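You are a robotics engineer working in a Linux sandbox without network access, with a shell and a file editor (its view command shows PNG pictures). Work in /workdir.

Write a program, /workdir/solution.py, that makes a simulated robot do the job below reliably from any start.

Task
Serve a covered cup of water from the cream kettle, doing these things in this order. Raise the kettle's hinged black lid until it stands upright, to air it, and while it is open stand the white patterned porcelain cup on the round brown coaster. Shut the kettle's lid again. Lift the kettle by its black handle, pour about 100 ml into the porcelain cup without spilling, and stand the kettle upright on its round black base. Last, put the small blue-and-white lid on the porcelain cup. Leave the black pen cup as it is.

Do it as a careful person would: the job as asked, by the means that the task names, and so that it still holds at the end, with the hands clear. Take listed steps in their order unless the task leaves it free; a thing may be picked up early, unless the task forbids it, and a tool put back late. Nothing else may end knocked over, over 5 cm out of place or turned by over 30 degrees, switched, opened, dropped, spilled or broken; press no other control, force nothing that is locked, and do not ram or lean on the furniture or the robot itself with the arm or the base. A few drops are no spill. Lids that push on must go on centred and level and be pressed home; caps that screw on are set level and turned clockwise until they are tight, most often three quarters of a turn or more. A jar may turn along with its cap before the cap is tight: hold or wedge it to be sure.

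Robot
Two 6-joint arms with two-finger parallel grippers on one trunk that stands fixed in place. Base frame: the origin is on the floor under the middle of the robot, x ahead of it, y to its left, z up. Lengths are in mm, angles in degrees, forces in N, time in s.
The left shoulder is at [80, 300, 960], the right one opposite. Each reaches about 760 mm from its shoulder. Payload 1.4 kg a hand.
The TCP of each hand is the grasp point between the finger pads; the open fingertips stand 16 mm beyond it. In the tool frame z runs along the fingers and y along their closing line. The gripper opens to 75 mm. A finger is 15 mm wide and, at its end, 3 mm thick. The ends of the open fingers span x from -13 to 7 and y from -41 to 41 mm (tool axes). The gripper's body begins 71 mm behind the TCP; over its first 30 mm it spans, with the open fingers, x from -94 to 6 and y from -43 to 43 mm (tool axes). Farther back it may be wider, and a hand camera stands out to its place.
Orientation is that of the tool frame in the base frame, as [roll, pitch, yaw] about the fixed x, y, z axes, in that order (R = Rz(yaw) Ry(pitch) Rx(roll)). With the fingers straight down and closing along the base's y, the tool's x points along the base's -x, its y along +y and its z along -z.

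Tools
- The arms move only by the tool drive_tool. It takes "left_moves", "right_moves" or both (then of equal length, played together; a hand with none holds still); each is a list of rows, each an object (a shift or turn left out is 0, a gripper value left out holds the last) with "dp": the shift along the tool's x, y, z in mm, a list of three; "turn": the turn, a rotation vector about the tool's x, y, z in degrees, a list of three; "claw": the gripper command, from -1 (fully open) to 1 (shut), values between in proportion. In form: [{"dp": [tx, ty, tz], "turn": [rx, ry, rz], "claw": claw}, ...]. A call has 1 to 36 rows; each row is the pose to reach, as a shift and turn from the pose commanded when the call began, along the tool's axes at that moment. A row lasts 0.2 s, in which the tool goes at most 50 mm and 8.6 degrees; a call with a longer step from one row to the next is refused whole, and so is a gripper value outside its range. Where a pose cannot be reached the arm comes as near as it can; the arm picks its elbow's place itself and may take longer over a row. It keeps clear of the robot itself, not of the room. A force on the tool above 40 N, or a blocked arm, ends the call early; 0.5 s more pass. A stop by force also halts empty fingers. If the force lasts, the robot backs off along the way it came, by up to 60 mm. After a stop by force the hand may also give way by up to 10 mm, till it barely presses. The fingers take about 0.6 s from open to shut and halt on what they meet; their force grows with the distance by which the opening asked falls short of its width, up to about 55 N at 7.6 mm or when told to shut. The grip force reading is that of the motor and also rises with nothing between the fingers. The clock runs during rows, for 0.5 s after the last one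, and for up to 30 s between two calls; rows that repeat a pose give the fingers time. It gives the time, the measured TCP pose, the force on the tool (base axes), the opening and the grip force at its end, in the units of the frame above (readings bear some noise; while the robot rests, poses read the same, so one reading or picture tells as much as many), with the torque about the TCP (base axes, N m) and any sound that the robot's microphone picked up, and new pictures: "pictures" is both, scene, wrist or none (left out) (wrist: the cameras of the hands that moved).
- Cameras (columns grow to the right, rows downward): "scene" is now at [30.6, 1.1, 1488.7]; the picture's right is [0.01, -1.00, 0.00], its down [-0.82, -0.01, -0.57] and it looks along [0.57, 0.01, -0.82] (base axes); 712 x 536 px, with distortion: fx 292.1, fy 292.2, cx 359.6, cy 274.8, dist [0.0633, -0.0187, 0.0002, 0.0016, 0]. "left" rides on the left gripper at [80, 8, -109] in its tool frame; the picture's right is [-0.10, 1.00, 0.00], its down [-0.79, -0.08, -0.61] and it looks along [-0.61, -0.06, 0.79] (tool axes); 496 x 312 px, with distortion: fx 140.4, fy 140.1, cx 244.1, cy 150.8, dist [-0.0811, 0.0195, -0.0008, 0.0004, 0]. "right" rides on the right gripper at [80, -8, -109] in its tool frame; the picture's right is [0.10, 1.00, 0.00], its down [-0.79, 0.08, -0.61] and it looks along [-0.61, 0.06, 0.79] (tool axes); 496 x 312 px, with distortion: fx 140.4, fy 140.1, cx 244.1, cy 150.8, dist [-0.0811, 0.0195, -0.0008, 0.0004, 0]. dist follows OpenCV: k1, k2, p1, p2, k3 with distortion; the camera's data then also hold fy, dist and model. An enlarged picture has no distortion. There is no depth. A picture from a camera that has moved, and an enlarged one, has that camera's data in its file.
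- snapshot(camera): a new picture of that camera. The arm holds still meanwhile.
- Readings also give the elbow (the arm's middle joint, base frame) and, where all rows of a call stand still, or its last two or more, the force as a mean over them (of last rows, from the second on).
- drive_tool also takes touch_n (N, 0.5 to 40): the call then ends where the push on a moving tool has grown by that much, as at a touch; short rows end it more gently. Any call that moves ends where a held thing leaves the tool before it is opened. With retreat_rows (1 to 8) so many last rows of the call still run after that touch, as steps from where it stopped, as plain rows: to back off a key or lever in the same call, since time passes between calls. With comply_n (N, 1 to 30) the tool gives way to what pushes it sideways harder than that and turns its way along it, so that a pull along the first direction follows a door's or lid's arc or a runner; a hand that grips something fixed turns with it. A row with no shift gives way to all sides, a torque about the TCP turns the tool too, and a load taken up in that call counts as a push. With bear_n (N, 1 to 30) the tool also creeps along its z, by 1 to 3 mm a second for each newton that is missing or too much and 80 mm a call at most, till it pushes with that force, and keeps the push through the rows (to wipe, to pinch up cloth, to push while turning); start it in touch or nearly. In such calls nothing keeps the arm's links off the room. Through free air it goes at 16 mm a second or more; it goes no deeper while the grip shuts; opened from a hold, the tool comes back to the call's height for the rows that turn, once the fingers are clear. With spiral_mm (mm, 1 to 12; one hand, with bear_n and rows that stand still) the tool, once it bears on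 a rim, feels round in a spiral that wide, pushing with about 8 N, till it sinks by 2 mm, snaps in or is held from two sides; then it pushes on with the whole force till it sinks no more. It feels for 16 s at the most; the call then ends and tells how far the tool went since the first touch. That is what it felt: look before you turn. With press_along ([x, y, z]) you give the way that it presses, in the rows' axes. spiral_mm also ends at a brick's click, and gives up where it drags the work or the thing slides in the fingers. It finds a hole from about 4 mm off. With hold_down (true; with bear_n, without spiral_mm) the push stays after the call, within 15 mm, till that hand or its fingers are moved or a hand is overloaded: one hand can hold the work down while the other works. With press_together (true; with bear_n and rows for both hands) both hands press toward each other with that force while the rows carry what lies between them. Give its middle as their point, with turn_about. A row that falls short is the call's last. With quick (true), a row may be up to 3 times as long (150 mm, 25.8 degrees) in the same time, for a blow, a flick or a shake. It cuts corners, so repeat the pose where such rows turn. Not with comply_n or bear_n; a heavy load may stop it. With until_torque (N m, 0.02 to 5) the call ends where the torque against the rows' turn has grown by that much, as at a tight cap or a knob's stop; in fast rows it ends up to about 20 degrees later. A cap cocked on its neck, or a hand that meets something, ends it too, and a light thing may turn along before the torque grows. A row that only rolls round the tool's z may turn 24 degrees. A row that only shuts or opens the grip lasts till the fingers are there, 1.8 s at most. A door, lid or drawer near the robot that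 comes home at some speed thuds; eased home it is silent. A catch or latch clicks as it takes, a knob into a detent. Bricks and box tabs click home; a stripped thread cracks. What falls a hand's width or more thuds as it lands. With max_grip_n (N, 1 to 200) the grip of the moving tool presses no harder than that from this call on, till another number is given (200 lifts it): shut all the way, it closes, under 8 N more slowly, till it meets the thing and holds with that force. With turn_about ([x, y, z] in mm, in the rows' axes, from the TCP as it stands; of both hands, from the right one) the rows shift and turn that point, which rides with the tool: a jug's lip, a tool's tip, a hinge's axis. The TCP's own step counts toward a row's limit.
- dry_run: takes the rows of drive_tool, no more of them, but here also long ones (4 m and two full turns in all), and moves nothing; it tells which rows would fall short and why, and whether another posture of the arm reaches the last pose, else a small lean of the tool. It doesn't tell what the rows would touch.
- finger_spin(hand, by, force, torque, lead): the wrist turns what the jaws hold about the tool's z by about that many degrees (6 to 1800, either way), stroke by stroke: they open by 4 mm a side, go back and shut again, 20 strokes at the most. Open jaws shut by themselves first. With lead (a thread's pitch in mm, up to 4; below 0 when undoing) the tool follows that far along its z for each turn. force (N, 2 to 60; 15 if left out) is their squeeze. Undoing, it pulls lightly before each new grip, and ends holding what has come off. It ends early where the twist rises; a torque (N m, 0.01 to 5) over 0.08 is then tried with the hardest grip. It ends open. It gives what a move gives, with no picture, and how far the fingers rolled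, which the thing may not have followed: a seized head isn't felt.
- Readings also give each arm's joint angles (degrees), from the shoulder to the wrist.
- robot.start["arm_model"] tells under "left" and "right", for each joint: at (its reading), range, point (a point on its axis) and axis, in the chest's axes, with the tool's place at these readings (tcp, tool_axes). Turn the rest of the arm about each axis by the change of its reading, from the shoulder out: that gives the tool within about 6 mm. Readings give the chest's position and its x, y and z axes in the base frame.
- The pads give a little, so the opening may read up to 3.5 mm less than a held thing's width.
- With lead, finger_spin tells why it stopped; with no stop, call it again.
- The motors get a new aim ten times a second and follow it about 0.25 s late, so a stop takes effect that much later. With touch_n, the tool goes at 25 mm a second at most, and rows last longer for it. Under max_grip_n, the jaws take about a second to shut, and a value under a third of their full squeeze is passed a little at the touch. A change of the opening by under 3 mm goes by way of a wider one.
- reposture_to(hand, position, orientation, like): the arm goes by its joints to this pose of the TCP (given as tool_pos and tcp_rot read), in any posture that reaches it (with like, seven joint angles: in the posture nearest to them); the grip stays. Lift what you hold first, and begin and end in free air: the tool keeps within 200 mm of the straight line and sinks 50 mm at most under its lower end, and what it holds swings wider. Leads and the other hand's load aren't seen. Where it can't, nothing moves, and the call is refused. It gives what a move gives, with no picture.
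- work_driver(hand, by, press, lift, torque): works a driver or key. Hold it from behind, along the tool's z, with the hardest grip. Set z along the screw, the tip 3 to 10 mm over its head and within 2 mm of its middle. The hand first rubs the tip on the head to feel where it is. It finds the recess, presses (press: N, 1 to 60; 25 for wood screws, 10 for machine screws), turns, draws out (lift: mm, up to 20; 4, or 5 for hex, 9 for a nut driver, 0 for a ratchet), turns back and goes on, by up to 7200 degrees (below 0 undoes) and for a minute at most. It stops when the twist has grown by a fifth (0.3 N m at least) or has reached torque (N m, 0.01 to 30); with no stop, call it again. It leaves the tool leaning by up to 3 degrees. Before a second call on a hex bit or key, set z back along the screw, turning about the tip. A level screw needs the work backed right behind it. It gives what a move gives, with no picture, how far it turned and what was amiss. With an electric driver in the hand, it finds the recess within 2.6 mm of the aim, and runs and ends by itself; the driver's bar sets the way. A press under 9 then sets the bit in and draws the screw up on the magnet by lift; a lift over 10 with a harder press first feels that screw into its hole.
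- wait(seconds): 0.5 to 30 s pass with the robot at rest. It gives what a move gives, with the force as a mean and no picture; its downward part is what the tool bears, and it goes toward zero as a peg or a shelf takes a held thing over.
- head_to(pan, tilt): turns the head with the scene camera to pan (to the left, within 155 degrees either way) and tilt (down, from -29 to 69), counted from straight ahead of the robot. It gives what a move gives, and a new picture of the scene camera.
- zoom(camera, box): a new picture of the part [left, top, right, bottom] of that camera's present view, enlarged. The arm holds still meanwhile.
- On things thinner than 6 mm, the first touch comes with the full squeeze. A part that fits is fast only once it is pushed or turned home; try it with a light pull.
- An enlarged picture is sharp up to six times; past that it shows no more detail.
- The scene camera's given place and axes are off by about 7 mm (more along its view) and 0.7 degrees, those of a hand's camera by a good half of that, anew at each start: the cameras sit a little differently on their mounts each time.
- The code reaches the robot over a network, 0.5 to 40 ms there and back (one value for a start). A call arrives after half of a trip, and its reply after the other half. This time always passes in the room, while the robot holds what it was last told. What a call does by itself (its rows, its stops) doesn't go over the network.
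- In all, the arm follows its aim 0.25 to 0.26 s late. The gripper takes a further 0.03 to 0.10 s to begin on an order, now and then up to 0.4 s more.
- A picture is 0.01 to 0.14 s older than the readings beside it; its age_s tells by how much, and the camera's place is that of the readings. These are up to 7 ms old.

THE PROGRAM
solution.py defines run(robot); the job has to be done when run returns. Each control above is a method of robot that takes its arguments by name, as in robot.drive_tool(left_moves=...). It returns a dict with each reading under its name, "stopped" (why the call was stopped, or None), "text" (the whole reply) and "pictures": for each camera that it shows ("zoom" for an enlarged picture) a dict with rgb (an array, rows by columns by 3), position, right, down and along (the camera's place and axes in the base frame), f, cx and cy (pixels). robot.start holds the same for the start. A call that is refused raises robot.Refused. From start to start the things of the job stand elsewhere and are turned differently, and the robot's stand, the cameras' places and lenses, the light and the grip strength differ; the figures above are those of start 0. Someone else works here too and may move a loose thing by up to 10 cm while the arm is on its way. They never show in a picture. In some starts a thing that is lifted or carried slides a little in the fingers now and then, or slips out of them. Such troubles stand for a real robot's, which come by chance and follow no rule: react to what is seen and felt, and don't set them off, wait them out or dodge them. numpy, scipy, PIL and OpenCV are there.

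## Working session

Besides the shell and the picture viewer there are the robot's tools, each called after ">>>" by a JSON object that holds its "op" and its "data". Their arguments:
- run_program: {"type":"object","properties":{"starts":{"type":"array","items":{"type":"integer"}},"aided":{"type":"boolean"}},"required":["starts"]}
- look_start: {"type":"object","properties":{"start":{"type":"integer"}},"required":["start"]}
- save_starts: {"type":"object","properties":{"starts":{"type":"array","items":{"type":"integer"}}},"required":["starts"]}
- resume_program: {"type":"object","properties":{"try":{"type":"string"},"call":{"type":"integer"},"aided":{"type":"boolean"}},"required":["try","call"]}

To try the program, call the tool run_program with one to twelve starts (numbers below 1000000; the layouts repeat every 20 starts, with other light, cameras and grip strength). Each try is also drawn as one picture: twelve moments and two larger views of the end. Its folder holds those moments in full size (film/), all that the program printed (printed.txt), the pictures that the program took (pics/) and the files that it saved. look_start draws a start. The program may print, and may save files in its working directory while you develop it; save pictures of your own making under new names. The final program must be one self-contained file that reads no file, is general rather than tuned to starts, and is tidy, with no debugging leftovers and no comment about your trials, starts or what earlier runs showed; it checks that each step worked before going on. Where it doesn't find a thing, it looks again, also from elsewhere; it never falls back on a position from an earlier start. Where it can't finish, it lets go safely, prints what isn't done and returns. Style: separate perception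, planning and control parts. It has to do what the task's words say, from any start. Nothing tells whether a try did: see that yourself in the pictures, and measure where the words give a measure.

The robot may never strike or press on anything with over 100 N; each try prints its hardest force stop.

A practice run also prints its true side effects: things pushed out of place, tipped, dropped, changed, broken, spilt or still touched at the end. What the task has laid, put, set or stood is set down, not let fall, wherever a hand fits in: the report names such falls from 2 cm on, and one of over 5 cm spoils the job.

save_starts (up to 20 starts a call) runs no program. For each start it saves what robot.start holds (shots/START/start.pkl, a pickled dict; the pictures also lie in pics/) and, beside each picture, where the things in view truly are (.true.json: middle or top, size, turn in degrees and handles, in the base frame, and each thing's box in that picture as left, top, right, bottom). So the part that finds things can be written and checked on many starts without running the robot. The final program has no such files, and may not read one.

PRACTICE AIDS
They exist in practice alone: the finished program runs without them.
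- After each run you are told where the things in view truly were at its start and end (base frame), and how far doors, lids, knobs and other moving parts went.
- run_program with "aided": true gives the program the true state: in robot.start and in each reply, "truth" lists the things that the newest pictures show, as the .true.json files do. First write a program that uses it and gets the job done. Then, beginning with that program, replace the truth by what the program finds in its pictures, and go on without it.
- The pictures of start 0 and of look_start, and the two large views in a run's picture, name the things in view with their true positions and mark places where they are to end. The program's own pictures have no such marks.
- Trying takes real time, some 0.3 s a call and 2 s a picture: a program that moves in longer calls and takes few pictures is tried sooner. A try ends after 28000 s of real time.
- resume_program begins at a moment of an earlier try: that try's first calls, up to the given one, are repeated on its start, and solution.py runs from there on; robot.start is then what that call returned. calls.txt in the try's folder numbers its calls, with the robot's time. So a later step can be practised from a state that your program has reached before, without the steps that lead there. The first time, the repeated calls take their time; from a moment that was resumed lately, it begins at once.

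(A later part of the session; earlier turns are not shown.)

```bash
cd /workdir && cat src/a_geometry.py src/b_shapes.py
```

```text
"""Serve a covered cup of water from the kettle.

The parts, in order: geometry, the known shapes, perception, planning, control, and the job itself.
Lengths are in mm, angles in degrees and forces in N, in the robot's base frame unless noted.
"""
from contextlib import suppress
from itertools import product
from typing import NamedTuple

import cv2
import numpy as np
from scipy.spatial.transform import Rotation


class Trouble(Exception):
    """A step did not go as planned."""


# ======================================================================================
# Geometry
# ======================================================================================

X, Y, UP = np.eye(3)
SIDES = ("left", "right")
norm = np.linalg.norm


def unit(v):
    return v / norm(v, axis=-1, keepdims=True)


def matrix(turn):
    return cv2.Rodrigues(np.radians(np.asarray(turn, float)))[0]


def turn_of(R):
    return Rotation.from_matrix(R).as_rotvec(degrees=True)


def rot(axis, angle):
    return matrix(axis * angle)


def sin(angle):
    return np.sin(np.radians(angle))


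def cos(angle):
    return np.cos(np.radians(angle))


def flat(bearing):
    """Level unit vectors at these bearings."""
    return np.stack([cos(bearing), sin(bearing), np.zeros(np.shape(bearing))], -1)


def bearing_of(v):
    return np.degrees(np.arctan2(v[1], v[0]))


def angle_between(a, b):
    return np.degrees(np.arccos(np.clip(a @ b, -1, 1)))


def apart(a, b):
    """Level distance between two points."""
    return norm((a - b)[..., :2], axis=-1)


class Pose(NamedTuple):
    p: np.ndarray
    R: np.ndarray = np.eye(3)

    def __matmul__(self, other):
        return Pose(self.at(other.p), self.R @ other.R)

    def at(self, points):
        return np.asarray(points, float) @ self.R.T + self.p

    def inverse(self):
        return Pose(-self.R.T @ self.p, self.R.T)

    def shifted(self, shift):
        return Pose(self.p + shift, self.R)

    def backed(self, distance):
        return self.shifted(-distance * self.R[:, 2])

    def turned(self, R, centre):
        return Pose(centre + R @ (self.p - centre), R @ self.R)

    def gap(self, other):
        """Distance and angle to another pose."""
        return norm(other.p - self.p), norm(turn_of(other.R @ self.R.T))

    def towards(self, other, part):
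        turn = turn_of(other.R @ self.R.T)
        return Pose(self.p + part * (other.p - self.p), matrix(part * turn) @ self.R)

    def upright(self):
        return Pose(self.p, rot(UP, bearing_of(self.R[:, 1]) - 90))


def subdivide(poses, step, turn):
    """The way through these poses, without the first, in steps of limited length and angle."""
    way = []
    for a, b in zip(poses, poses[1:]):
        distance, angle = a.gap(b)
        count = int(max(distance / step, angle / turn)) + 1
        way += [a.towards(b, (i + 1) / count) for i in range(count)]
    return way


def tool_axes(heading, pitch, roll=0.0):
    """Fingers along a heading and pitched down; with no roll they close level, camera below."""
    return rot(UP, heading) @ rot(Y, pitch + 90) @ rot(UP, roll)


class Chain:
    """Kinematics of one arm: azimuth, shoulder, elbow, wrist pitch, wrist yaw, roll."""

    UPPER, FORE, LINK, HAND, OFFSET, NECK, BEND = 264.0, 252.2, 74.0, 166.3, 44.0, 20.0, 13.8
    LOW = np.array([-148, -88, 2, -88, -88, -118.0])
    HIGH = np.array([148, 118, 175, 88, 88, 118.0])

    def __init__(self, side):
        self.sign = 1 if side == "left" else -1
        self.root = np.array([60.0, 300.0 * self.sign, 960.0])

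    def solve(self, pose):
        """Joint angles for a tool pose, and the room (mm) that is left to the arm's limits."""
        x, z = pose.R[:, 0], pose.R[:, 2]
        wrist = pose.p - self.OFFSET * x - self.HAND * z - self.root
        azimuth = bearing_of(wrist)
        out = flat(azimuth)
        link = np.degrees(np.arctan2(z @ out, z[2])) % 360
        a, b = wrist @ out - self.NECK - self.LINK * sin(link), wrist[2] - self.LINK * cos(link)
        span = np.hypot(a, b)
        fold = (span ** 2 - self.UPPER ** 2 - self.FORE ** 2) / (2 * self.UPPER * self.FORE)
        fold = np.degrees(np.arccos(np.clip(fold, -1, 1)))
        lean = np.arctan2(self.FORE * sin(fold), self.UPPER + self.FORE * cos(fold))
        shoulder, elbow = np.degrees(np.arctan2(a, b) - lean), fold + self.BEND
        plain = cos(link) * out - sin(link) * UP
        roll = np.degrees(np.arctan2(-pose.R[:, 1] @ plain, x @ plain))
        yaw = 90 - angle_between(z, flat(azimuth + 90))
        q = np.array([azimuth, shoulder, elbow, link - shoulder - elbow, yaw, roll])
        return q, min(self.UPPER + self.FORE - span, 2 * (q - self.LOW).min(), 2 * (self.HIGH - q).min())

    def joints(self, pose):
        return self.solve(pose)[0]

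    def room(self, pose):
        return self.solve(pose)[1]

    def skeleton(self, q):
        """Shoulder, elbow, wrist pitch joint and wrist yaw joint."""
        out = flat(q[0])
        slopes = np.array([90, q[1], q[1] + q[2] - self.BEND, q[1:4].sum()])[:, None]
        lengths = np.array([self.NECK, self.UPPER, self.FORE, self.LINK])[:, None]
        return self.root + np.cumsum(lengths * (sin(slopes) * out + cos(slopes) * UP), axis=0)

    def pose(self, q):
        R = rot(UP, q[0]) @ rot(Y, q[1:4].sum()) @ rot(X, -q[4]) @ rot(UP, q[5])
        return Pose(self.skeleton(q)[-1] + R @ [self.OFFSET, 0, self.HAND], R)

    def torques(self, q, weight, centre):
        """Joint torques (N m) that hold a weight whose centre is given in the tool frame."""
        shoulder, elbow, pitch, yaw = self.skeleton(q)
        pose, across = self.pose(q), flat(q[0] + 90)
        axes = np.array([UP, across, across, across, -rot(across, q[1:4].sum()) @ flat(q[0]), pose.R[:, 2]])
        levers = pose.at(centre) - np.array([self.root, shoulder, elbow, pitch, yaw, yaw])
        return weight * np.cross(axes, levers)[:, 2] / 1000


CHAINS = {side: Chain(side) for side in SIDES}


# ======================================================================================
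# The known shapes. A thing's frame has its origin at the middle of its foot; the
# kettle's x axis points to its spout.
# ======================================================================================

DESK = 780.0
CUP_RADIUS, CUP_BORE, CUP_HEIGHT = 37.75, 33.6, 85.0
CUP_LID_RADIUS, CUP_LID_HEIGHT = 39.8, 32.0
COASTER_RADIUS, COASTER_HEIGHT = 63.5, 8.0
BASE_RADIUS, BASE_HEIGHT, BASE_FLOOR = 90.4, 22.0, 16.5
PEN_CUP_RADIUS, PEN_CUP_HEIGHT = 36.0, 106.0
KETTLE_RADIUS = 78.0
LIP = np.array([77.0, 0.0, 194.0])
HINGE = np.array([-62.0, 0.0, 199.0])
KNOB = np.array([12.6, 0.0, 221.8])
TOP_BAR = np.array([-75.0, 0.0, 178.0])
LID_OPEN = 82.0

# What each thing is to be stood on, with that support's radius and height.
SUPPORTS = {"cup": ("coaster", COASTER_RADIUS, COASTER_HEIGHT),
            "kettle": ("base", BASE_RADIUS, BASE_FLOOR),
            "cup lid": ("cup", CUP_RADIUS, CUP_HEIGHT)}

# Upright cylinders (x, y, radius, height) that enclose each standing thing.
POSTS = {
    "kettle": [(0, 0, 80, 110), (0, 0, 72, 210), (13, 0, 15, 228), (66, 0, 14, 196),
               (-92, 0, 14, 184), (-122, 0, 16, 180), (-50, 88, 20, 30)],
    "cup": [(0, 0, 39, CUP_HEIGHT)],
    "cup lid": [(0, 0, 40, 18), (0, 0, 10, CUP_LID_HEIGHT)],
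    "coaster": [(0, 0, COASTER_RADIUS, COASTER_HEIGHT)],
    "base": [(0, 0, BASE_RADIUS, BASE_HEIGHT)],
    "pen cup": [(0, 0, 38, PEN_CUP_HEIGHT)],
}
OPEN_LID_POSTS = [(-62, 0, 40, 300), (-52, 45, 20, 300), (-52, -45, 20, 300)]


def ring(radius, height, count):
    return flat(np.arange(count) * 360 / count) * radius + height * UP


def balls(points, radius):
    return np.column_stack([points, np.broadcast_to(radius, len(points))])


def placed(pose, shape):
    return balls(pose.at(shape[:, :3]), shape[:, 3])


# Balls (x, y, z, radius) that fill whatever moves.
BALLS = {
    "kettle": np.vstack([[(0, 0, 78, 74), (0, 0, 138, 67), (62, 0, 184, 14), (13, 0, 220, 13),
                          (-55, 92, 24, 16), (-120, 0, 60, 20), (-122, 0, 110, 18), (-115, 0, 160, 22)],
                         balls(ring(64, 14, 12), 14), balls(ring(48, 190, 10), 14)]),
    "cup": np.vstack([[(0, 0, 46, 38)], balls(ring(20, 8, 6), 8), balls(ring(30, 77, 8), 8)]),
    "cup lid": np.vstack([[(0, 0, 16, 16)], balls(ring(31, 9, 14), 9), balls(ring(19, 11, 8), 9)]),
}
FINGERS = np.array([(x, sign * y, z, r) for sign in (1, -1)
                    for x, y, z, r in ((0, 22, 8, 8), (-12, 24, -16, 18), (-32, 26, -48, 28))])
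PALM = np.array([(-64, 28, -86, 34), (-64, -28, -86, 34), (-22, 28, -86, 32), (-22, -28, -86, 32),
                 (-44, 0, -122, 38), (-44, 0, -166, 42), (-88, 0, -166, 36)], float)


def camera_mount(side):
    return np.array([80.0, 8.0 * CHAINS[side].sign, -109.0])


def hand_balls(side):
    """The gripper's body and the camera on its stalk."""
    return np.vstack([PALM, balls(camera_mount(side) - np.outer((70, 52, 34, 18, 0), X), (8, 8, 8, 8, 19))])


def arm_balls(side, pose):
    """The whole arm but for its fingers."""
    chain = CHAINS[side]
    shoulder, elbow, pitch, yaw = chain.skeleton(chain.joints(pose))
    parts = np.linspace(0.15, 0.85, 6)[:, None]
    return np.vstack([placed(pose, hand_balls(side)),
                      balls([shoulder, elbow, pitch, (pitch + yaw) / 2], [55, 62, 42, 40]),
                      balls(shoulder + parts * (elbow - shoulder), 40),
                      balls(elbow + parts * (pitch - elbow), np.linspace(48, 32, 6))])


def hidden(eye, points, shape):
    """Which of the points these balls hide from the eye."""
    sight = eye - points
    offset = shape[None, :, :3] - points[:, None]
    part = np.clip(np.einsum("pbk,pk->pb", offset, sight) / (sight ** 2).sum(1)[:, None], 0, 1)
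    return (norm(offset - part[..., None] * sight[:, None], axis=2) < shape[:, 3]).any(1)


def lid_pose(kettle, angle):
    """The kettle's frame, carried along with its lid when that is raised."""
    return kettle @ Pose(np.zeros(3)).turned(rot(Y, -angle), HINGE)


class Scene(NamedTuple):
    """Where the things stand, how far the kettle's lid is raised, and where the head is."""
    things: dict
    lid_angle: float
    eye: np.ndarray

    def frame(self, name):
        return lid_pose(self.things["kettle"], self.lid_angle) if name == "kettle lid" else self.things[name]

    def having(self, name, pose):
        return self._replace(things={**self.things, name: pose})

    def without(self, name):
        return self._replace(things={other: pose for other, pose in self.things.items() if other != name})

    def shifted(self, shift):
        return self._replace(things={name: pose.shifted(shift) for name, pose in self.things.items()})

    def under(self, point, name):
        """What the named thing would rest on at this point; None is the desk."""
        support, radius, _ = SUPPORTS.get(name, (None, 0, 0))
        return support if support in self.things and apart(point, self.things[support].p) < radius else None

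    def seat(self, name):
        """Where the named thing's foot belongs."""
        support, _, height = SUPPORTS[name]
        return self.things[support].p + height * UP
```

```bash
cd /workdir && cat src/c1_outlines.py src/c2_fitting.py
```

```text
# ======================================================================================
# Perception, first part: the outlines that the shapes show to a camera
# ======================================================================================

PALE, DARK, TAN = range(3)


class Outline(NamedTuple):
    """Points on the edges of a shape, unit normals that point off it across the sight, and its tone there."""
    points: np.ndarray
    normals: np.ndarray
    tones: np.ndarray

    def only(self, chosen):
        return Outline(*(part[chosen] for part in self))

    def placed(self, pose):
        return Outline(pose.at(self.points), self.normals @ pose.R.T, self.tones)


def joined(*outlines):
    return Outline(*map(np.concatenate, zip(*outlines)))


def along(corners, lengths, spacing):
    """Pairs of neighbouring places at even spacing along a line."""
    marks = np.append(0, np.cumsum(lengths))
    count = int(marks[-1] / spacing) + 1
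    places = (np.arange(count) + 0.5) * marks[-1] / count
    return [np.column_stack([np.interp(places + nudge, marks, c) for c in corners.T]) for nudge in (-0.2, 0.2)]


def edge(eye, behind, ahead, tone):
    """The edge that runs from behind to ahead with the shape on its left, as the eye sees it."""
    points = (behind + ahead) / 2
    return Outline(points, unit(np.cross(ahead - behind, eye - points)), np.full(len(points), tone))


def line(eye, corners, tone, spacing=5.0):
    corners = np.array(corners, float)
    return edge(eye, *along(corners, norm(np.diff(corners, axis=0), axis=1), spacing), tone)


def lathe(eye, profile, tone, spacing=5.0):
    """The outline of a shape turned about z, from its (radius, height) going up. Open ends show their near arc."""
    profile = np.array(profile, float)
    (radius, height), (flare, rise) = profile[:-1].T, np.diff(profile, axis=0).T
    grazing = (radius + flare / np.maximum(rise, 1e-6) * (eye[2] - height)) / max(norm(eye[:2]), 1e-6)
    angles = np.concatenate([[0], np.repeat(np.degrees(np.arccos(np.clip(grazing, -1, 1))), 2), [0]])
    path = np.column_stack([np.repeat(profile, 2, axis=0), angles])
    steps = np.diff(path, axis=0)
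    ends = along(path, norm(steps[:, :2], axis=1) + path[1:, 0] * np.radians(abs(steps[:, 2])), spacing)
    shown = (ends[0][:, 2] % 180 != 0) & (ends[1][:, 2] % 180 != 0)
    right, left = ([end[shown, :1] * flat(bearing_of(eye) + side * end[shown, 2]) + end[shown, 1:2] * UP
                    for end in ends] for side in (1, -1))
    return joined(edge(eye, *right, tone), edge(eye, *left[::-1], tone))


def tube(eye, corners, radius, tone):
    middle = line(eye, corners, tone)
    sight = eye - middle.points
    toward = radius * sight / (sight ** 2).sum(1, keepdims=True)
    sides = [unit(side * middle.normals + toward) for side in (1, -1)]
    return joined(*(Outline(middle.points + radius * normals, normals, middle.tones) for normals in sides))


BODY = np.array([(78.4, 16.3), (78.4, 24), (76, 50), (70.5, 100), (64.1, 160), (59.2, 192.5)])
HANDLE = [(-66, 177.2), (-92, 179.7), (-102.4, 178.4), (-112.3, 173.2), (-119.4, 165), (-122.2, 152), (-127.1, 76),
          (-126, 63.8), (-119.2, 51.7), (-106.8, 44), (-80.3, 37)]
GAUGE = [(68, 33.7), (88, 33.7), (88, 144.7), (68, 144.7), (68, 33.7)]  # bearing and height on the body
PROFILES = {
    "kettle": (PALE, 9, BODY),
    "cup": (PALE, 4, [(0, 0), (27.3, 0), (34.2, 14), (37, 24), (CUP_RADIUS, CUP_HEIGHT), (0, CUP_HEIGHT)]),
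    "cup lid": (PALE, 3, [(0, 1.5), (39.3, 1.5), (39.5, 5.4), (25, 16.8), (6, 22), (0, 22)]),
    "coaster": (TAN, 5, [(COASTER_RADIUS - 0.1, COASTER_HEIGHT - 0.1), (COASTER_RADIUS, COASTER_HEIGHT),
                         (0, COASTER_HEIGHT)]),
    "base": (DARK, 6, [(0, 0), (88, 0), (BASE_RADIUS, BASE_HEIGHT), (0, BASE_HEIGHT)]),
    "pen cup": (DARK, 6, [(0, 6), (PEN_CUP_RADIUS, 6), (PEN_CUP_RADIUS, PEN_CUP_HEIGHT), (0, PEN_CUP_HEIGHT)]),
}
FINGER_EDGE = np.array([(6, 15.6, -32), (6, 9.8, -20), (6, 4.7, 0), (6, 2.7, 13.7), (6, 0, 13.7),
                        (-5.8, 0, 13.7), (-23.8, 0, -10), (-35, 0, -28)])


def fingers_outline(eye, width):
    finger = FINGER_EDGE + width / 2 * Y
    return joined(line(eye, finger, DARK, 2.5), line(eye, finger[::-1] * (1, -1, 1), DARK, 2.5))


def finger_balls(width):
    """The fingers, closely filled, to tell what they hide."""
    filling = ((1, 1.5, 10, 5), (0, 3, -1, 6), (-2, 5, -14, 9), (-5, 8, -30, 13), (-8, 12, -52, 20),
               (-12, 1, 2, 4), (-20, 3, -12, 6), (-30, 6, -30, 9))
    return np.array([(x, side * (y + width / 2), z, radius) for x, y, z, radius in filling for side in (1, -1)])


def body_radius(height):
    return np.interp(height, BODY[:, 1], BODY[:, 0])


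def unhidden(eye, outline):
    """Without the points that the kettle's body hides."""
    ray = outline.points + np.array([3, 8, 16, 28, 45, 70, 100])[:, None, None] * unit(eye - outline.points)
    inside = (norm(ray[..., :2], axis=2) < body_radius(ray[..., 2]) - 1.5) & (abs(ray[..., 2] - 100) < 99)
    return outline.only(~inside.any(0))


def lid_outline(eye, angle):
    """The kettle's lid and its knob, in the kettle's frame."""
    frame = lid_pose(Pose(np.zeros(3)), angle)
    local = frame.inverse().at(eye)
    plate = lathe(local, [(0, 196), (58.4, 196), (58.4, 201), (51.4, 203.5), (0, 205.5)], DARK)
    head = lathe(local - KNOB, [(0, -5.2), (7.3, -5.2), (11.3, -2.2), (11.3, 2.2), (7.3, 5.2), (0, 5.2)], DARK, 2.5)
    return unhidden(eye, joined(plate.only(plate.points[:, 0] < 36), head.placed(Pose(KNOB))).placed(frame))


def kettle_outline(eye, lid_angle):
    body, foot = lathe(eye, BODY, PALE), lathe(eye, [(0, 0), (76.2, 0), BODY[0]], DARK)
    spout = (body.points[:, 0] > 42) & (body.points[:, 2] > 160)
    gauge = line(eye, [body_radius(z) * flat(bearing) + z * UP for bearing, z in GAUGE], DARK)
    handle = tube(eye, [(x, 0, z) for x, z in HANDLE], 11, DARK)
    return joined(body.only(~spout), foot.only(foot.points[:, 2] < 15), unhidden(eye, joined(gauge, handle)),
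                  lid_outline(eye, lid_angle))


def mouth_outline(eye):
    """The cup's rim, which is lit more brightly than the walls beside it."""
    inner = line(eye, ring(CUP_BORE, CUP_HEIGHT, 40)[np.arange(40, -1, -1) % 40], PALE, 4)
    outer = line(eye, CUP_RADIUS * flat(bearing_of(eye) + np.arange(-60, 61, 10)) + CUP_HEIGHT * UP, PALE, 4)
    rim = joined(inner, outer)
    return rim.only(unit(eye - rim.points)[:, 2] > 0.2)


def round_outline(eye, name):
    tone, spacing, profile = PROFILES[name]
    return lathe(eye, profile, tone, spacing)


def shape_of(name, lid_angle=0.0):
    """A function that gives a thing's outline in its own frame, for an eye given in that frame."""
    if name == "kettle":
        return lambda eye: kettle_outline(eye, lid_angle)
    if name == "cup":
        return lambda eye: joined(round_outline(eye, name), mouth_outline(eye))
    return lambda eye: round_outline(eye, name)


# ======================================================================================
# Perception, second part: fitting outlines to pictures
# ======================================================================================

class View:
    """A picture with its camera, and the balls that stand in the way of its sight."""

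    def __init__(self, picture, shift=0.0):
        self.rgb = np.asarray(picture["rgb"], np.float32)
        self.eye = np.array(picture["position"], float) + shift
        self.axes = np.array([picture[key] for key in ("right", "down", "along")], float)
        self.focal = np.array([picture["f"], picture.get("fy", picture["f"])], float)
        self.centre = np.array([picture["cx"], picture["cy"]], float)
        self.radial = picture.get("dist", (0, 0))[:2]
        self.size, self.blockers, self.blurs = np.array(self.rgb.shape[1::-1]), np.zeros((0, 4)), {}

    def project(self, points):
        local = (points - self.eye) @ self.axes.T
        plane = local[..., :2] / np.maximum(local[..., 2:], 1)
        square = np.minimum((plane ** 2).sum(-1, keepdims=True), 5)
        return self.centre + self.focal * plane * (1 + square * (self.radial[0] + square * self.radial[1]))

    def frames(self, points):
        pixels = self.project(points)
        return ((pixels > 1) & (pixels < self.size - 2)).all(-1)

    def shows(self, points):
        return self.frames(points) & ~hidden(self.eye, points, self.blockers)

    def grain(self, point):
        """The size of a pixel at this point."""
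        return max((point - self.eye) @ self.axes[2], 1) / self.focal[0]

    def blurred(self, pixels):
        level = round(2 * np.log2(np.clip(pixels, 0.5, 16)))
        if level not in self.blurs:
            self.blurs[level] = cv2.GaussianBlur(self.rgb, (0, 0), 2 ** (level / 2))
        return self.blurs[level]

    def colours(self, image, points):
        """Of a two-dimensional array of points."""
        return cv2.remap(image, self.project(points).astype(np.float32), None, cv2.INTER_LINEAR,
                         borderMode=cv2.BORDER_REPLICATE)


def ramp(value, zero, one):
    return np.clip((value - zero) / (one - zero), 0, 1)


def edge_strength(inner, outer, tones):
    """From 0 to 1: how well a pair of colours fits an edge with a tone on its inner side. Tones go by column."""
    red, green, blue = np.moveaxis(inner + 8, -1, 0)
    change = np.log((inner + 20) / (outer + 20))
    rise = change[..., 2]
    fall = np.log((outer.max(-1) + 20) / (inner.max(-1) + 20))
    pale = ramp(blue / red, 0.4, 0.6) * ramp(blue, 35, 70) * np.maximum(rise, norm(change, axis=-1) / 5)
    dark = ramp(inner.max(-1), 130, 80) * fall
    tan = ramp(abs(green / red - 0.64), 0.22, 0.12) * ramp(red, 70, 110) * 2.5 * norm(change, axis=-1)
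    strength = np.maximum(np.choose(tones, (pale, dark, tan)), 0)
    return strength / (strength + 0.25)


def match(view, outline, shifts, reach):
    """How well the outline matches at each of these shifts, judged by the colours within reach of it."""
    if len(outline.points) < 8:
        return np.zeros(len(shifts))
    grain = view.grain(outline.points[0])
    image, offsets = view.blurred(reach / grain / 2), max(reach, 1.2 * grain) * outline.normals
    inner, outer = (view.colours(image, shifts[:, None] + outline.points + side * offsets) for side in (-1, 1))
    return edge_strength(inner, outer, outline.tones).mean(1)


def find_edges(view, outline, reach):
    """How far along its normal each point's edge lies, and how strong that is."""
    grain = view.grain(outline.points.mean(0))
    step = max(reach / 12, 0.6 * grain)
    count = int(reach / step) + 4
    offsets = step * np.arange(-count, count + 1)
    colours = view.colours(view.blurred(step / grain), outline.points + offsets[:, None, None] * outline.normals)
    offsets = offsets[2:-2, None]
    strength = edge_strength(colours[:-4], colours[4:], outline.tones)
    steep = norm(colours[1:-3] - colours[3:-1], axis=-1)
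    peak = (steep[1:-1] >= steep[:-2]) & (steep[1:-1] > steep[2:])
    worth = peak * strength[1:-1] * np.exp(-0.5 * (offsets[1:-1] / max(reach, 2 * step)) ** 2)
    row, column = worth.argmax(0) + 1, np.arange(len(outline.points))
    before, here, after = (steep[row + k, column] for k in (-1, 0, 1))
    part = np.clip(0.5 * (after - before) / np.maximum(2 * here - before - after, 1e-6), -0.5, 0.5)
    return offsets[row, 0] + part * step, strength[row, column] * peak[row - 1, column]


class Fit(NamedTuple):
    score: float  # the share of the outline in sight that lies on an edge of the picture
    pose: Pose
    count: int  # of the outline's points in sight


def in_sight(view, shape, pose):
    outline = shape(pose.inverse().at(view.eye)).placed(pose)
    return outline.only(view.shows(outline.points))


def refine(view, shape, pose, prior, spread, reaches):
    """Pull a pose on to the picture's edges. It is expected within spread (3 shifts, 3 turns) of the prior."""
    stiffness = np.diag(1 / np.square(np.multiply(spread, [1, 1, 1] + [np.pi / 180] * 3)))
    for reach in reaches:
        outline = in_sight(view, shape, pose)
        if len(outline.points) < 12:
            return Fit(0.0, pose, 0)
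        found, strength = find_edges(view, outline, reach)
        centre = outline.points.mean(0)
        slopes = np.hstack([outline.normals, np.cross(outline.points - centre, outline.normals)])
        back = np.append(prior.at(pose.inverse().at(centre)) - centre, np.radians(turn_of(prior.R @ pose.R.T)))
        noise, step = max(0.5, 0.5 * view.grain(centre)), np.zeros(6)
        for width in np.geomspace(reach, max(reach / 4, noise), 4):
            weights = strength / (1 + ((found - slopes @ step) / width) ** 2) ** 2 / (3 * width) ** 2
            step = np.linalg.solve(slopes.T * weights @ slopes + stiffness, slopes.T @ (weights * found) + stiffness @ back)
        pose = pose.turned(matrix(np.degrees(step[3:])), centre).shifted(step[:3])
    near = np.exp(-0.5 * ((found - slopes @ step) / (2 * noise)) ** 2)
    return Fit((near * ramp(strength, 0.1, 0.5)).mean(), pose, len(near))


def peaks(scores, places, count, distance):
    """The indices of the best places that lie well apart."""
    chosen, scores = [], scores.copy()
    for _ in range(count):
        chosen.append(scores.argmax())
        scores[norm(places - places[chosen[-1]], axis=1) < distance] = -1
    return chosen


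def lock_on(view, shape, guess, leeway, spread):
    """The best fit of a shape that lies up to leeway across the sight from where it is guessed."""
    outline = in_sight(view, shape, guess)
    if len(outline.points) < 12:
        return Fit(0.0, guess, 0)
    sight = unit(outline.points.mean(0) - view.eye)
    across = unit(np.cross(sight, view.axes[1]))
    marks = np.linspace(-leeway, leeway, 2 * int(leeway / 3) + 1)
    shifts = np.array(list(product(marks, marks))) @ [across, np.cross(sight, across)]
    if spread[2] < spread[0] / 3:
        shifts -= shifts[:, 2:] * sight / sight[2]
    scores = match(view, outline, shifts, 3.5)
    fits = [refine(view, shape, guess.shifted(shifts[k]), guess, spread, (10, 6, 4, 2.5, 2))
            for k in peaks(scores, shifts, 3, 9)]
    return max(fits, key=lambda fit: fit.score)


def scan_desk(view, name, count):
    """The places on the desk where a thing's outline matches best."""
    marks = np.arange(-50, 50, 5.0)
    shifts = np.array(list(product(marks, marks, [0])))
    places, scores = [], []
    for x, y in product(range(330, 950, 100), range(-650, 651, 100)):
        cell = np.array([x, y, DESK])
        outline = round_outline(view.eye - cell, name).placed(Pose(cell))
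        if view.frames(cell):
            places.append(cell + shifts)
            scores.append(match(view, outline, shifts, 4))
    places, scores = np.vstack(places), np.concatenate(scores)
    return places[peaks(scores, places, count, 30)]


def best_bearing(view, place):
    """The pose of the kettle at this place, by where its handle shows."""
    poses = [Pose(place, rot(UP, bearing)) for bearing in range(0, 360, 6)]
    return max(poses, key=lambda pose: match(view, in_sight(view, shape_of("kettle"), pose), np.zeros((1, 3)), 4)[0])


def best_lid_angle(view, kettle):
    def score(angle):
        outline = in_sight(view, lambda eye: lid_outline(eye, angle), kettle)
        return match(view, outline, np.zeros((1, 3)), 1.5)[0]
    return float(max(range(0, 87), key=score))
```

```bash
cd /workdir && cat src/c3_eyes.py src/d_planning.py
```

```text
# ======================================================================================
# Perception, third part: what the job asks of the cameras
# ======================================================================================

SURE = {"kettle": 0.42, "cup": 0.5, "cup lid": 0.6, "coaster": 0.6, "base": 0.55, "pen cup": 0.5}  # least scores
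FIXED = 0.01  # a spread that leaves no freedom


def hull(name, pose, lid_angle=0.0):
    """Points that enclose a thing."""
    posts = POSTS[name] + (OPEN_LID_POSTS if name == "kettle" and lid_angle > 10 else [])
    return pose.at(np.vstack([ring(radius, z, 8) + (x, y, 0) for x, y, radius, top in posts for z in (0, top)]))


def spread_of(name, shift, turn):
    return (shift, shift, shift, turn, turn, turn if name == "kettle" else FIXED)


class Eyes:
    """The head's camera gives the scene. A hand's camera gives things as that hand's readings would have them."""

    def __init__(self, link):
        self.link = link
        self.pictures = dict(link.reading["pictures"])
        self.starts = {side: link.hand(side) for side in SIDES}
        self.shifts = {camera: np.zeros(3) for camera in self.pictures}  # the errors found in their places

    def turn_head(self, pan, tilt):
        self.pictures["scene"] = self.link.call("head_to", pan=pan, tilt=tilt)["pictures"]["scene"]

    def look(self, camera, points, border):
        """An enlarged view of these points, with a border in mm."""
        plain, shift = View(self.pictures[camera]), self.shifts[camera]
        seen = np.vstack([points + sign * border * axis for axis in np.eye(3) for sign in (1, -1)])
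        if camera != "scene":
            hand = self.link.hand(camera)
            seen, shift = (self.starts[camera] @ hand.inverse()).at(seen), hand.R @ shift
        pixels = plain.project(seen)
        low = np.clip(pixels.min(0), 0, plain.size - 30)
        box = [int(value) for value in (*low, *np.clip(pixels.max(0), low + 30, plain.size))]
        view = View(self.link.call("zoom", camera=camera, box=box)["pictures"]["zoom"], shift)
        view.blockers = np.vstack([self.robot_balls(side, camera) for side in SIDES])
        return view

    def robot_balls(self, side, camera):
        hand = self.link.hand(side)
        fingers = placed(hand, finger_balls(self.link.width(side)))
        return np.vstack([fingers, placed(hand, PALM[2:4]) if side == camera else arm_balls(side, hand)])

    @staticmethod
    def block(view, things, but):
        view.blockers = np.vstack([view.blockers] + [placed(pose, BALLS[name]) for name, pose in things.items()
                                                     if name in BALLS and name != but])
        return view

    def calibrate(self, side):
        """Find how a hand's camera sits on its mount, from the fingers in its picture."""
        hand, width = self.link.hand(side), self.link.width(side)
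        view = self.look(side, hand.at(finger_balls(width)[:8, :3]), 16)
        view.blockers = view.blockers[:0]
        fit = lock_on(view, lambda eye: fingers_outline(eye, width), hand, 9, (4, 4, 4, FIXED, FIXED, FIXED))
        if fit.score > 0.4:
            self.shifts[side] = self.shifts[side] - hand.inverse().at(fit.pose.p)
        return fit.score > 0.4

    # ---- the scene

    def confirm(self, name, guess, scene):
        """The scene with this thing as the head sees it near the guess, or None if it isn't there."""
        view = self.block(self.look("scene", hull(name, guess, LID_OPEN), 30), scene.things, name)
        spread = (25, 25, 10, 0.7, 0.7, 10 if name == "kettle" else FIXED)
        fit = lock_on(view, shape_of(name, scene.lid_angle), guess, 21, spread)
        if name == "kettle":
            scene = scene._replace(lid_angle=best_lid_angle(view, fit.pose))
            fit = refine(view, shape_of(name, scene.lid_angle), fit.pose, guess, spread, (4, 2.5, 2))
        return scene.having(name, fit.pose.upright()) if fit.score > SURE[name] and fit.count > 20 else None

    def candidates(self, name, scene, view):
        self.block(view, scene.things, name)
        guesses = [best_bearing(view, place) if name == "kettle" else Pose(place) for place in scan_desk(view, name, 5)]
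        spread = (20, 20, 8, 0.7, 0.7, 8 if name == "kettle" else FIXED)
        fits = [refine(view, shape_of(name, scene.lid_angle), guess, guess, spread, (8, 5, 4, 3)) for guess in guesses]
        return [fit.pose.upright() for fit in sorted(fits, key=lambda fit: -fit.score)[:3] if fit.score > 0.4]

    def find(self, name, scene):
        """The scene with this thing where it was, or else wherever it is on the desk; None if it isn't seen."""
        found = self.confirm(name, scene.things[name], scene) if name in scene.things else None
        if found is None:
            view = self.look("scene", np.array(list(product((420, 950), (-520, 520), [DESK]))), 60)
            for guess in self.candidates(name, scene, view):
                found = found or self.confirm(name, guess, scene)
        return found

    def survey(self, scene):
        """All that the head finds. What it misses is left out."""
        if scene is None:
            self.turn_head(0, 48)
        known = scene or Scene({}, 0.0, np.array(self.pictures["scene"]["position"], float))
        for name in SURE:
            known = self.find(name, known) or known.without(name)
        if scene is None and known.things:
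            error = np.median([pose.p[2] - DESK for pose in known.things.values()]) * UP
            self.shifts["scene"], known = self.shifts["scene"] - error, known.shifted(-error)
        return known

    # ---- things near a hand

    def close_up(self, side, name, guess, leeway, lid_angle=0.0, others=None):
        """A standing thing, as a hand's camera sees it near the guess."""
        view = self.block(self.look(side, hull(name, guess, lid_angle), leeway), others or {}, name)
        fit = lock_on(view, shape_of(name, lid_angle), guess, leeway, spread_of(name, leeway, 3))
        if fit.score < 0.8 * SURE[name]:
            raise Trouble(f"the {side} hand's camera does not find the {name}")
        return fit.pose

    def grip(self, side, name, grip):
        """The hand's pose in the frame of what it holds."""
        hand = self.link.hand(side)
        guess = hand @ grip.inverse()
        view = self.look(side, hull(name, guess), 30)
        fit = refine(view, shape_of(name), guess, guess, spread_of(name, 4, 3), (5, 3, 2, 2))
        if fit.score < SURE[name]:
            guesses = [hand @ other.inverse() for other in slipped_grips(name, grip)]
            scores = [match(view, in_sight(view, shape_of(name), pose), np.zeros((1, 3)), 4)[0] for pose in guesses]
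            fit = max([fit] + [lock_on(view, shape_of(name), guesses[k], 9, spread_of(name, 8, 8))
                               for k in np.argsort(scores)[-3:]], key=lambda other: other.score)
        if fit.score < 0.7 * SURE[name]:
            raise Trouble(f"the {name} is not seen in the hand")
        return fit.pose.inverse() @ hand

    def follow(self, name, guess, scene):
        """A held thing as the head sees it. The guess stands where too little of it shows."""
        view = self.block(self.look("scene", hull(name, guess), 25), scene.things, name)
        fit = lock_on(view, shape_of(name), guess, 18, spread_of(name, 10, 3))
        return fit.pose if fit.score > 0.9 * SURE[name] and fit.count > 45 else guess

    def water(self, camera, cup):
        self.look(camera, hull("cup", cup), 8 if camera == "scene" else 40)
        return 0.0


def slipped_grips(name, grip):
    """Where the hand may be on a thing that has slid in its fingers."""
    if name != "kettle":
        return [grip.turned(rot(grip.R[:, 1], turn), grip.p).backed(back)
                for turn, back in product(range(-40, 41, 10), (0, 6))]
    bar = np.array([(x, 0, z) for x, z in HANDLE[:6]], float)
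    points = sum(along(bar, norm(np.diff(bar, axis=0), axis=1), 7)) / 2
    nearest = points[apart(points, grip.p).argmin()]
    now = np.degrees(np.arctan2(-abs(grip.R[0, 1]), abs(grip.R[2, 1])))
    grips = []
    for point, (dx, _, dz) in zip(points, np.gradient(points, axis=0)):
        slope = np.degrees(np.arctan2(dz, -dx))
        grips += [grip.turned(rot(Y, slope - now + extra), grip.p).shifted(point - nearest) for extra in (-12, 0, 12)]
    return grips


# ======================================================================================
# Planning
# ======================================================================================

PARKED = {side: Pose(np.array([240.0, 390.0 * chain.sign, 1030.0]), tool_axes(20 * chain.sign, 70))
          for side, chain in CHAINS.items()}
TRUNK = (0, 0, 130, 2000)


class Room:
    """What one arm has to keep clear of."""

    def __init__(self, scene, side, target=None, held=None):
        self.side, self.chain = side, CHAINS[side]
        other = PARKED[SIDES[1 - SIDES.index(side)]].p
        posts = [(TRUNK, None), ((other[0] - 20, other[1], 100, 2000), None)]
        for name, pose in scene.things.items():
            raised = OPEN_LID_POSTS if name == "kettle" and scene.lid_angle > 10 else []
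            for x, y, radius, height in POSTS[name] + raised if name != held else []:
                centre = pose.at([x, y, height])
                posts.append(((centre[0], centre[1], radius, centre[2]), name))
        self.posts = np.array([post for post, _ in posts], float)
        self.others = self.posts[[name is None or name != target for _, name in posts]]

    @staticmethod
    def gap(shape, posts):
        across = apart(shape[:, None], posts[None]) - posts[:, 2]
        above = shape[:, 2:3] - posts[:, 3]
        gaps = np.where((across > 0) & (above > 0), np.hypot(across, above), np.maximum(across, above))
        return (gaps - shape[:, 3:]).min(initial=np.inf)

    def margin(self, hand, load=None):
        """The least room (mm) to the arm's limits and to the things around; load is in the tool frame."""
        reach = self.chain.room(hand)
        if reach < 0:
            return reach - 100
        body = arm_balls(self.side, hand)
        tips = placed(hand, FINGERS if load is None else np.vstack([FINGERS, load]))
        return min(3 + reach / 1.5, (body[:, 2] - body[:, 3]).min() - DESK,
                   self.gap(body[body[:, 0] > 170], self.posts), self.gap(tips, self.others))

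    def least(self, hands, load=None):
        least = np.inf
        for hand in hands:
            least = min(least, self.margin(hand, load))
            if least < 0:
                break
        return least


def merit(option):
    """Of an option (margin, cost, plan): room counts up to 30 mm, and the cost is taken off."""
    return min(option[0], 30) - option[1]


def best(options, what):
    options = [option for option in options if option[0] > 3]
    if not options:
        raise Trouble(f"there is no way to {what}")
    return max(options, key=merit)[2]


def free_way(room, start, end):
    """A way for the empty hand, even in the joints, with a high stop if need be."""
    def through(stops):
        way = []
        for a, b in zip(stops, stops[1:]):
            qa, qb = room.chain.joints(a), room.chain.joints(b)
            count = int(max(a.gap(b)[0] / 30, abs(qb - qa).max() / 5)) + 1
            way += [room.chain.pose(qa + (qb - qa) * (i + 1) / count) for i in range(count)]
        return way

    def raised(pose, rise, pull):
        return pose.shifted(rise * UP - pull * flat(bearing_of(pose.p - room.chain.root)))

    wanted = min(30, room.margin(start), room.margin(end)) - 3
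    found = []
    for rise, pull in sorted(product((0, 60, 130, 200), (0, 70, 140)), key=sum):
        high = [raised(start, rise, pull), raised(end, rise, pull)]
        for stops in [high[:1], high[1:], high] if rise + pull else [[]]:
            if all(room.chain.room(stop) > 0 for stop in stops):
                way = through([start] + stops + [end])
                found.append((room.least(way), way))
                if found[-1][0] >= wanted:
                    return way
    return max(found, key=lambda option: option[0])[1]


def carry_way(room, name, start, end, hand_for, heights):
    """Poses of a held thing from start to end: upright, as low as may be, and round what is in the way."""
    load = placed(hand_for(start).inverse() @ start, BALLS[name])
    across = flat(bearing_of(end.p - start.p) + 90)
    swerves, options = (0, 40, -40, 80, -80, 130, -130, 200, -200), []
    for cost, height, first, second in sorted((h / 4 + (abs(a) + abs(b) + abs(a - b)) / 80, h, a, b)
                                              for h, a, b in product(heights, swerves, swerves)):
        if any(option[0] > 3 and merit(option) > 30 - cost for option in options):
            break
        a, b = (pose.shifted(max(0, DESK + height - pose.p[2]) * UP) for pose in (start, end))
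        stops = [start, a, a.towards(b, 0.25).shifted(first * across), a.towards(b, 0.75).shifted(second * across), b, end]
        options.append((room.least(map(hand_for, subdivide(stops[1:-1], 30, 10)), load), cost, stops))
    return best(options, f"carry the {name}")


class Grasp(NamedTuple):
    side: str
    grip: Pose  # the hand in the thing's frame
    approach: np.ndarray  # from there to where the hand waits, in the hand's frame
    target: str

    def at(self, thing):
        return thing @ self.grip

    def before(self, thing):
        return self.at(thing) @ Pose(self.approach)


def within_reach(grasp, planned, seen):
    """The hand at the grasp on the thing as it is seen; turned as seen too, as far as the arm allows."""
    aligned = grasp.at(seen)
    plain = Pose(aligned.p, grasp.at(planned).R)
    hands = [aligned.towards(plain, part) for part in (0, 0.5, 1)]
    hands += [plain.turned(rot(unit(np.cross(plain.R[:, 2], UP)), rise), plain.p) for rise in (3, 6)]
    return max(hands, key=lambda hand: min(CHAINS[grasp.side].room(hand), 8))


def plan_knob(scene):
    """Take the knob of the kettle's lid from the side, so that the hand mostly rolls with the lid."""
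    kettle, options = scene.things["kettle"], []
    for side, hand, slant, pitch in product(SIDES, (1, -1), range(-30, 31, 10), (5, 15)):
        room = Room(scene._replace(lid_angle=0), side, "kettle")
        grip = Pose(KNOB + (pitch / 5 - 3) * UP, tool_axes(-hand * (90 - slant), pitch))
        grasp = Grasp(side, grip, 15 * grip.R[2] - 75 * UP, "kettle lid")
        lids = [lid_pose(kettle, angle) for angle in (0, 30, 60, LID_OPEN + 3)]
        margin = room.least([grasp.at(lid) for lid in lids] + [grasp.before(lid) for lid in lids[::3]])
        options.append((margin, abs(slant) / 5 + pitch / 5 + strain(side, grasp.at(kettle)), grasp))
    return best(options, "reach the kettle's lid")


def strain(side, hand):
    """A mild cost for a bent wrist and a long reach."""
    chain = CHAINS[side]
    return abs(chain.joints(hand)[4]) / 20 + apart(hand.p, chain.root) / 200


def plan_transfer(scene, name, goal, grips, approach):
    """A grasp on a round thing and its pose at the goal, which may be turned about the upright."""
    thing, options = Pose(scene.things[name].p), []
    for side in SIDES:
        pick, place = Room(scene, side, name), Room(scene, side, scene.under(goal, name), name)
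        root = CHAINS[side].root
        for grip, cost in grips:
            def choose(room, point):
                choices = []
                for turn in range(-45, 46, 15):
                    R = rot(UP, bearing_of(point - root) + turn)
                    hand = Pose(point, R) @ grip
                    margin = room.least([hand, hand @ Pose(approach(grip)), hand.shifted(45 * UP)])
                    choices.append((min(margin, 30) - abs(turn) / 10, margin, R))
                return max(choices, key=lambda choice: choice[0])
            first, last = choose(pick, thing.p), choose(place, goal)
            grasp = Grasp(side, Pose(np.zeros(3), first[2]) @ grip, approach(grip), name)
            margin = min(first[1], last[1])
            cost += min(margin, 30) - min(first[0], last[0]) + strain(side, grasp.at(thing))
            options.append((margin, cost, (grasp, Pose(goal, last[2] @ first[2].T))))
    return best(options, f"move the {name}")


def plan_cup(scene):
    """Pinch the cup's wall at its rim, since the cup is wider than the gripper opens."""
    grips = []
    for pitch, hand in product((25, 30, 35, 42, 50, 60), (1, -1)):
        depth = min(6, pitch / 2 - 12)
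        point = np.array([0, hand * (CUP_RADIUS + CUP_BORE) / 2, CUP_HEIGHT - depth])
        grips.append((Pose(point, tool_axes(0, pitch)), (60 - pitch) / 3))
    return plan_transfer(scene, "cup", scene.seat("cup"), grips, lambda grip: 35 * grip.R[2] - 35 * UP)


def plan_cup_lid(scene):
    """Take the cup's lid by its knob with the fingertips."""
    grips = []
    for pitch in (35, 45, 55, 68):
        R = tool_axes(0, pitch)
        grips.append((Pose((CUP_LID_HEIGHT - 2) * UP - R @ [-1, 0, 9], R), (68 - pitch) / 4))
    return plan_transfer(scene, "cup lid", scene.seat("cup lid"), grips, lambda grip: 15 * grip.R[2] - 30 * UP)


def pouring(cup, bearing, tilt):
    """The kettle's pose at a tilt: the lip nears the cup as the foot swings up behind."""
    R = rot(UP, bearing) @ rot(Y, tilt)
    lip = cup.p - np.interp(tilt, (0, 30, 60, 72), (75, 62, 26, 16)) * flat(bearing)
    lip[2] = max(cup.p[2] + CUP_HEIGHT + 26, DESK + 52 + LIP[2] * cos(tilt))
    return Pose(lip - R @ LIP, R)


def pourer_balls(side, hand, kettle):
    return np.vstack([arm_balls(side, hand), placed(hand, FINGERS), placed(kettle, BALLS["kettle"])])


def view_into_cup(eye, cup, shape):
    """How much of the cup's far wall is seen past these balls, from 0 to 1."""
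    wall = cup.p + CUP_BORE * flat(bearing_of(cup.p - eye) + np.arange(-50, 51, 10)) + 45 * UP
    return 1 - hidden(eye, wall, shape + (0, 0, 0, 6)).mean()


def pour_options(scene, side, hand_for):
    room, cup = Room(scene, side, "cup", "kettle"), scene.things["cup"]
    for bearing in range(-180, 180, 10):
        poses = [pouring(cup, bearing, tilt) for tilt in (84, 0, 30, 60, 94)]
        hands = [hand_for(pose) for pose in poses]
        margin = room.least(hands, placed(hands[0].inverse() @ poses[0], BALLS["kettle"]))
        if margin > 3:
            blind = max(0, 0.7 - view_into_cup(scene.eye, cup, pourer_balls(side, hands[0], poses[0])))
            yield margin, 25 * blind + 2 * strain(side, hands[0]), bearing


def stand_options(scene, side, hand_for, spot):
    room = Room(scene, side, scene.under(spot, "kettle"), "kettle")
    for bearing in range(-180, 180, 10):
        kettle = Pose(spot, rot(UP, bearing))
        hand = hand_for(kettle)
        margin = min(room.least([hand, hand.shifted(45 * UP)], placed(hand.inverse() @ kettle, BALLS["kettle"])),
                     room.margin(hand.backed(85)))
        yield margin, strain(side, hand) - min(room.chain.room(hand), 70) / 10, kettle


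def plan_watch(scene, side, pourer):
    """A pose from which the free hand's camera looks into the cup; pourer lists the other's balls at each tilt."""
    room, cup, others, options = Room(scene, side), scene.things["cup"], np.vstack(pourer), []
    axes = np.array([tool_axes(bearing_of(cup.p - room.chain.root) + turn, pitch, roll) for turn, pitch, roll
                     in product(range(-60, 61, 20), range(10, 80, 15), range(-100, 101, 20))])
    for bearing, slope, distance in product(range(0, 360, 10), (48, 54), (230, 280, 340)):
        sight = -cos(slope) * flat(bearing) - sin(slope) * UP
        eye = cup.p + CUP_HEIGHT * UP - distance * sight
        view = view_into_cup(eye, cup, pourer[0])
        x, y, z = (sight @ axes).T
        for R in axes[(view > 0.7) & (-0.35 * z < x) & (x < -0.05 * z) & (abs(y) < z)]:
            hand = Pose(eye - R @ camera_mount(side), R)
            margin = room.margin(hand)
            if margin > 0:
                shape = np.vstack([arm_balls(side, hand), placed(hand, FINGERS)])
                gap = (norm(shape[:, None, :3] - others[:, :3], axis=2) - shape[:, 3:] - others[:, 3]).min()
                options.append((min(margin, gap - 30), distance / 30 + 8 * abs(sight @ R[:, 1]) - 20 * view, hand))
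    return best(options, "watch the cup")


def plan_pour(scene, side, hand_for):
    """The bearing to pour along, and where the free hand is to watch from (None if the head sees enough)."""
    cup, free = scene.things["cup"], SIDES[1 - SIDES.index(side)]
    for margin, _, bearing in sorted(pour_options(scene, side, hand_for), key=merit, reverse=True):
        poses = [pouring(cup, bearing, tilt) for tilt in (84, 60, 30, 0)]
        pourer = [pourer_balls(side, hand_for(pose), pose) for pose in poses]
        if view_into_cup(scene.eye, cup, pourer[0]) > 0.6:
            return bearing, None
        with suppress(Trouble):
            return bearing, plan_watch(scene.having("kettle", poses[-1]), free, pourer)
    raise Trouble("there is no way to pour")


def plan_handle(scene, pour):
    """Take the handle's top bar from the side, one finger under it, so that nothing hangs on friction."""
    kettle, options = scene.things["kettle"], []
    for side, hand, slant in product(SIDES, (1, -1), (2, 12)):
        grip = Pose(TOP_BAR, tool_axes(-hand * (90 - slant), 0, hand * 90)).backed(-7 + slant / 4)
        grasp = Grasp(side, grip, -85 * UP, "kettle")
        margin = Room(scene, side, "kettle").least([grasp.at(kettle), grasp.before(kettle)])
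        if margin < 0:
            continue
        cost = slant / 2 + strain(side, grasp.at(kettle))
        later = [pour_options(scene, side, grasp.at)] if pour else []
        later += [stand_options(scene, side, grasp.at, scene.seat("kettle"))] if "base" in scene.things else []
        for choices in later:
            room, price, _ = max(choices, key=merit, default=(-1, 0, None))
            margin, cost = min(margin, room), cost + price
        options.append((margin, cost, grasp))
    return best(options, "handle the kettle")
```

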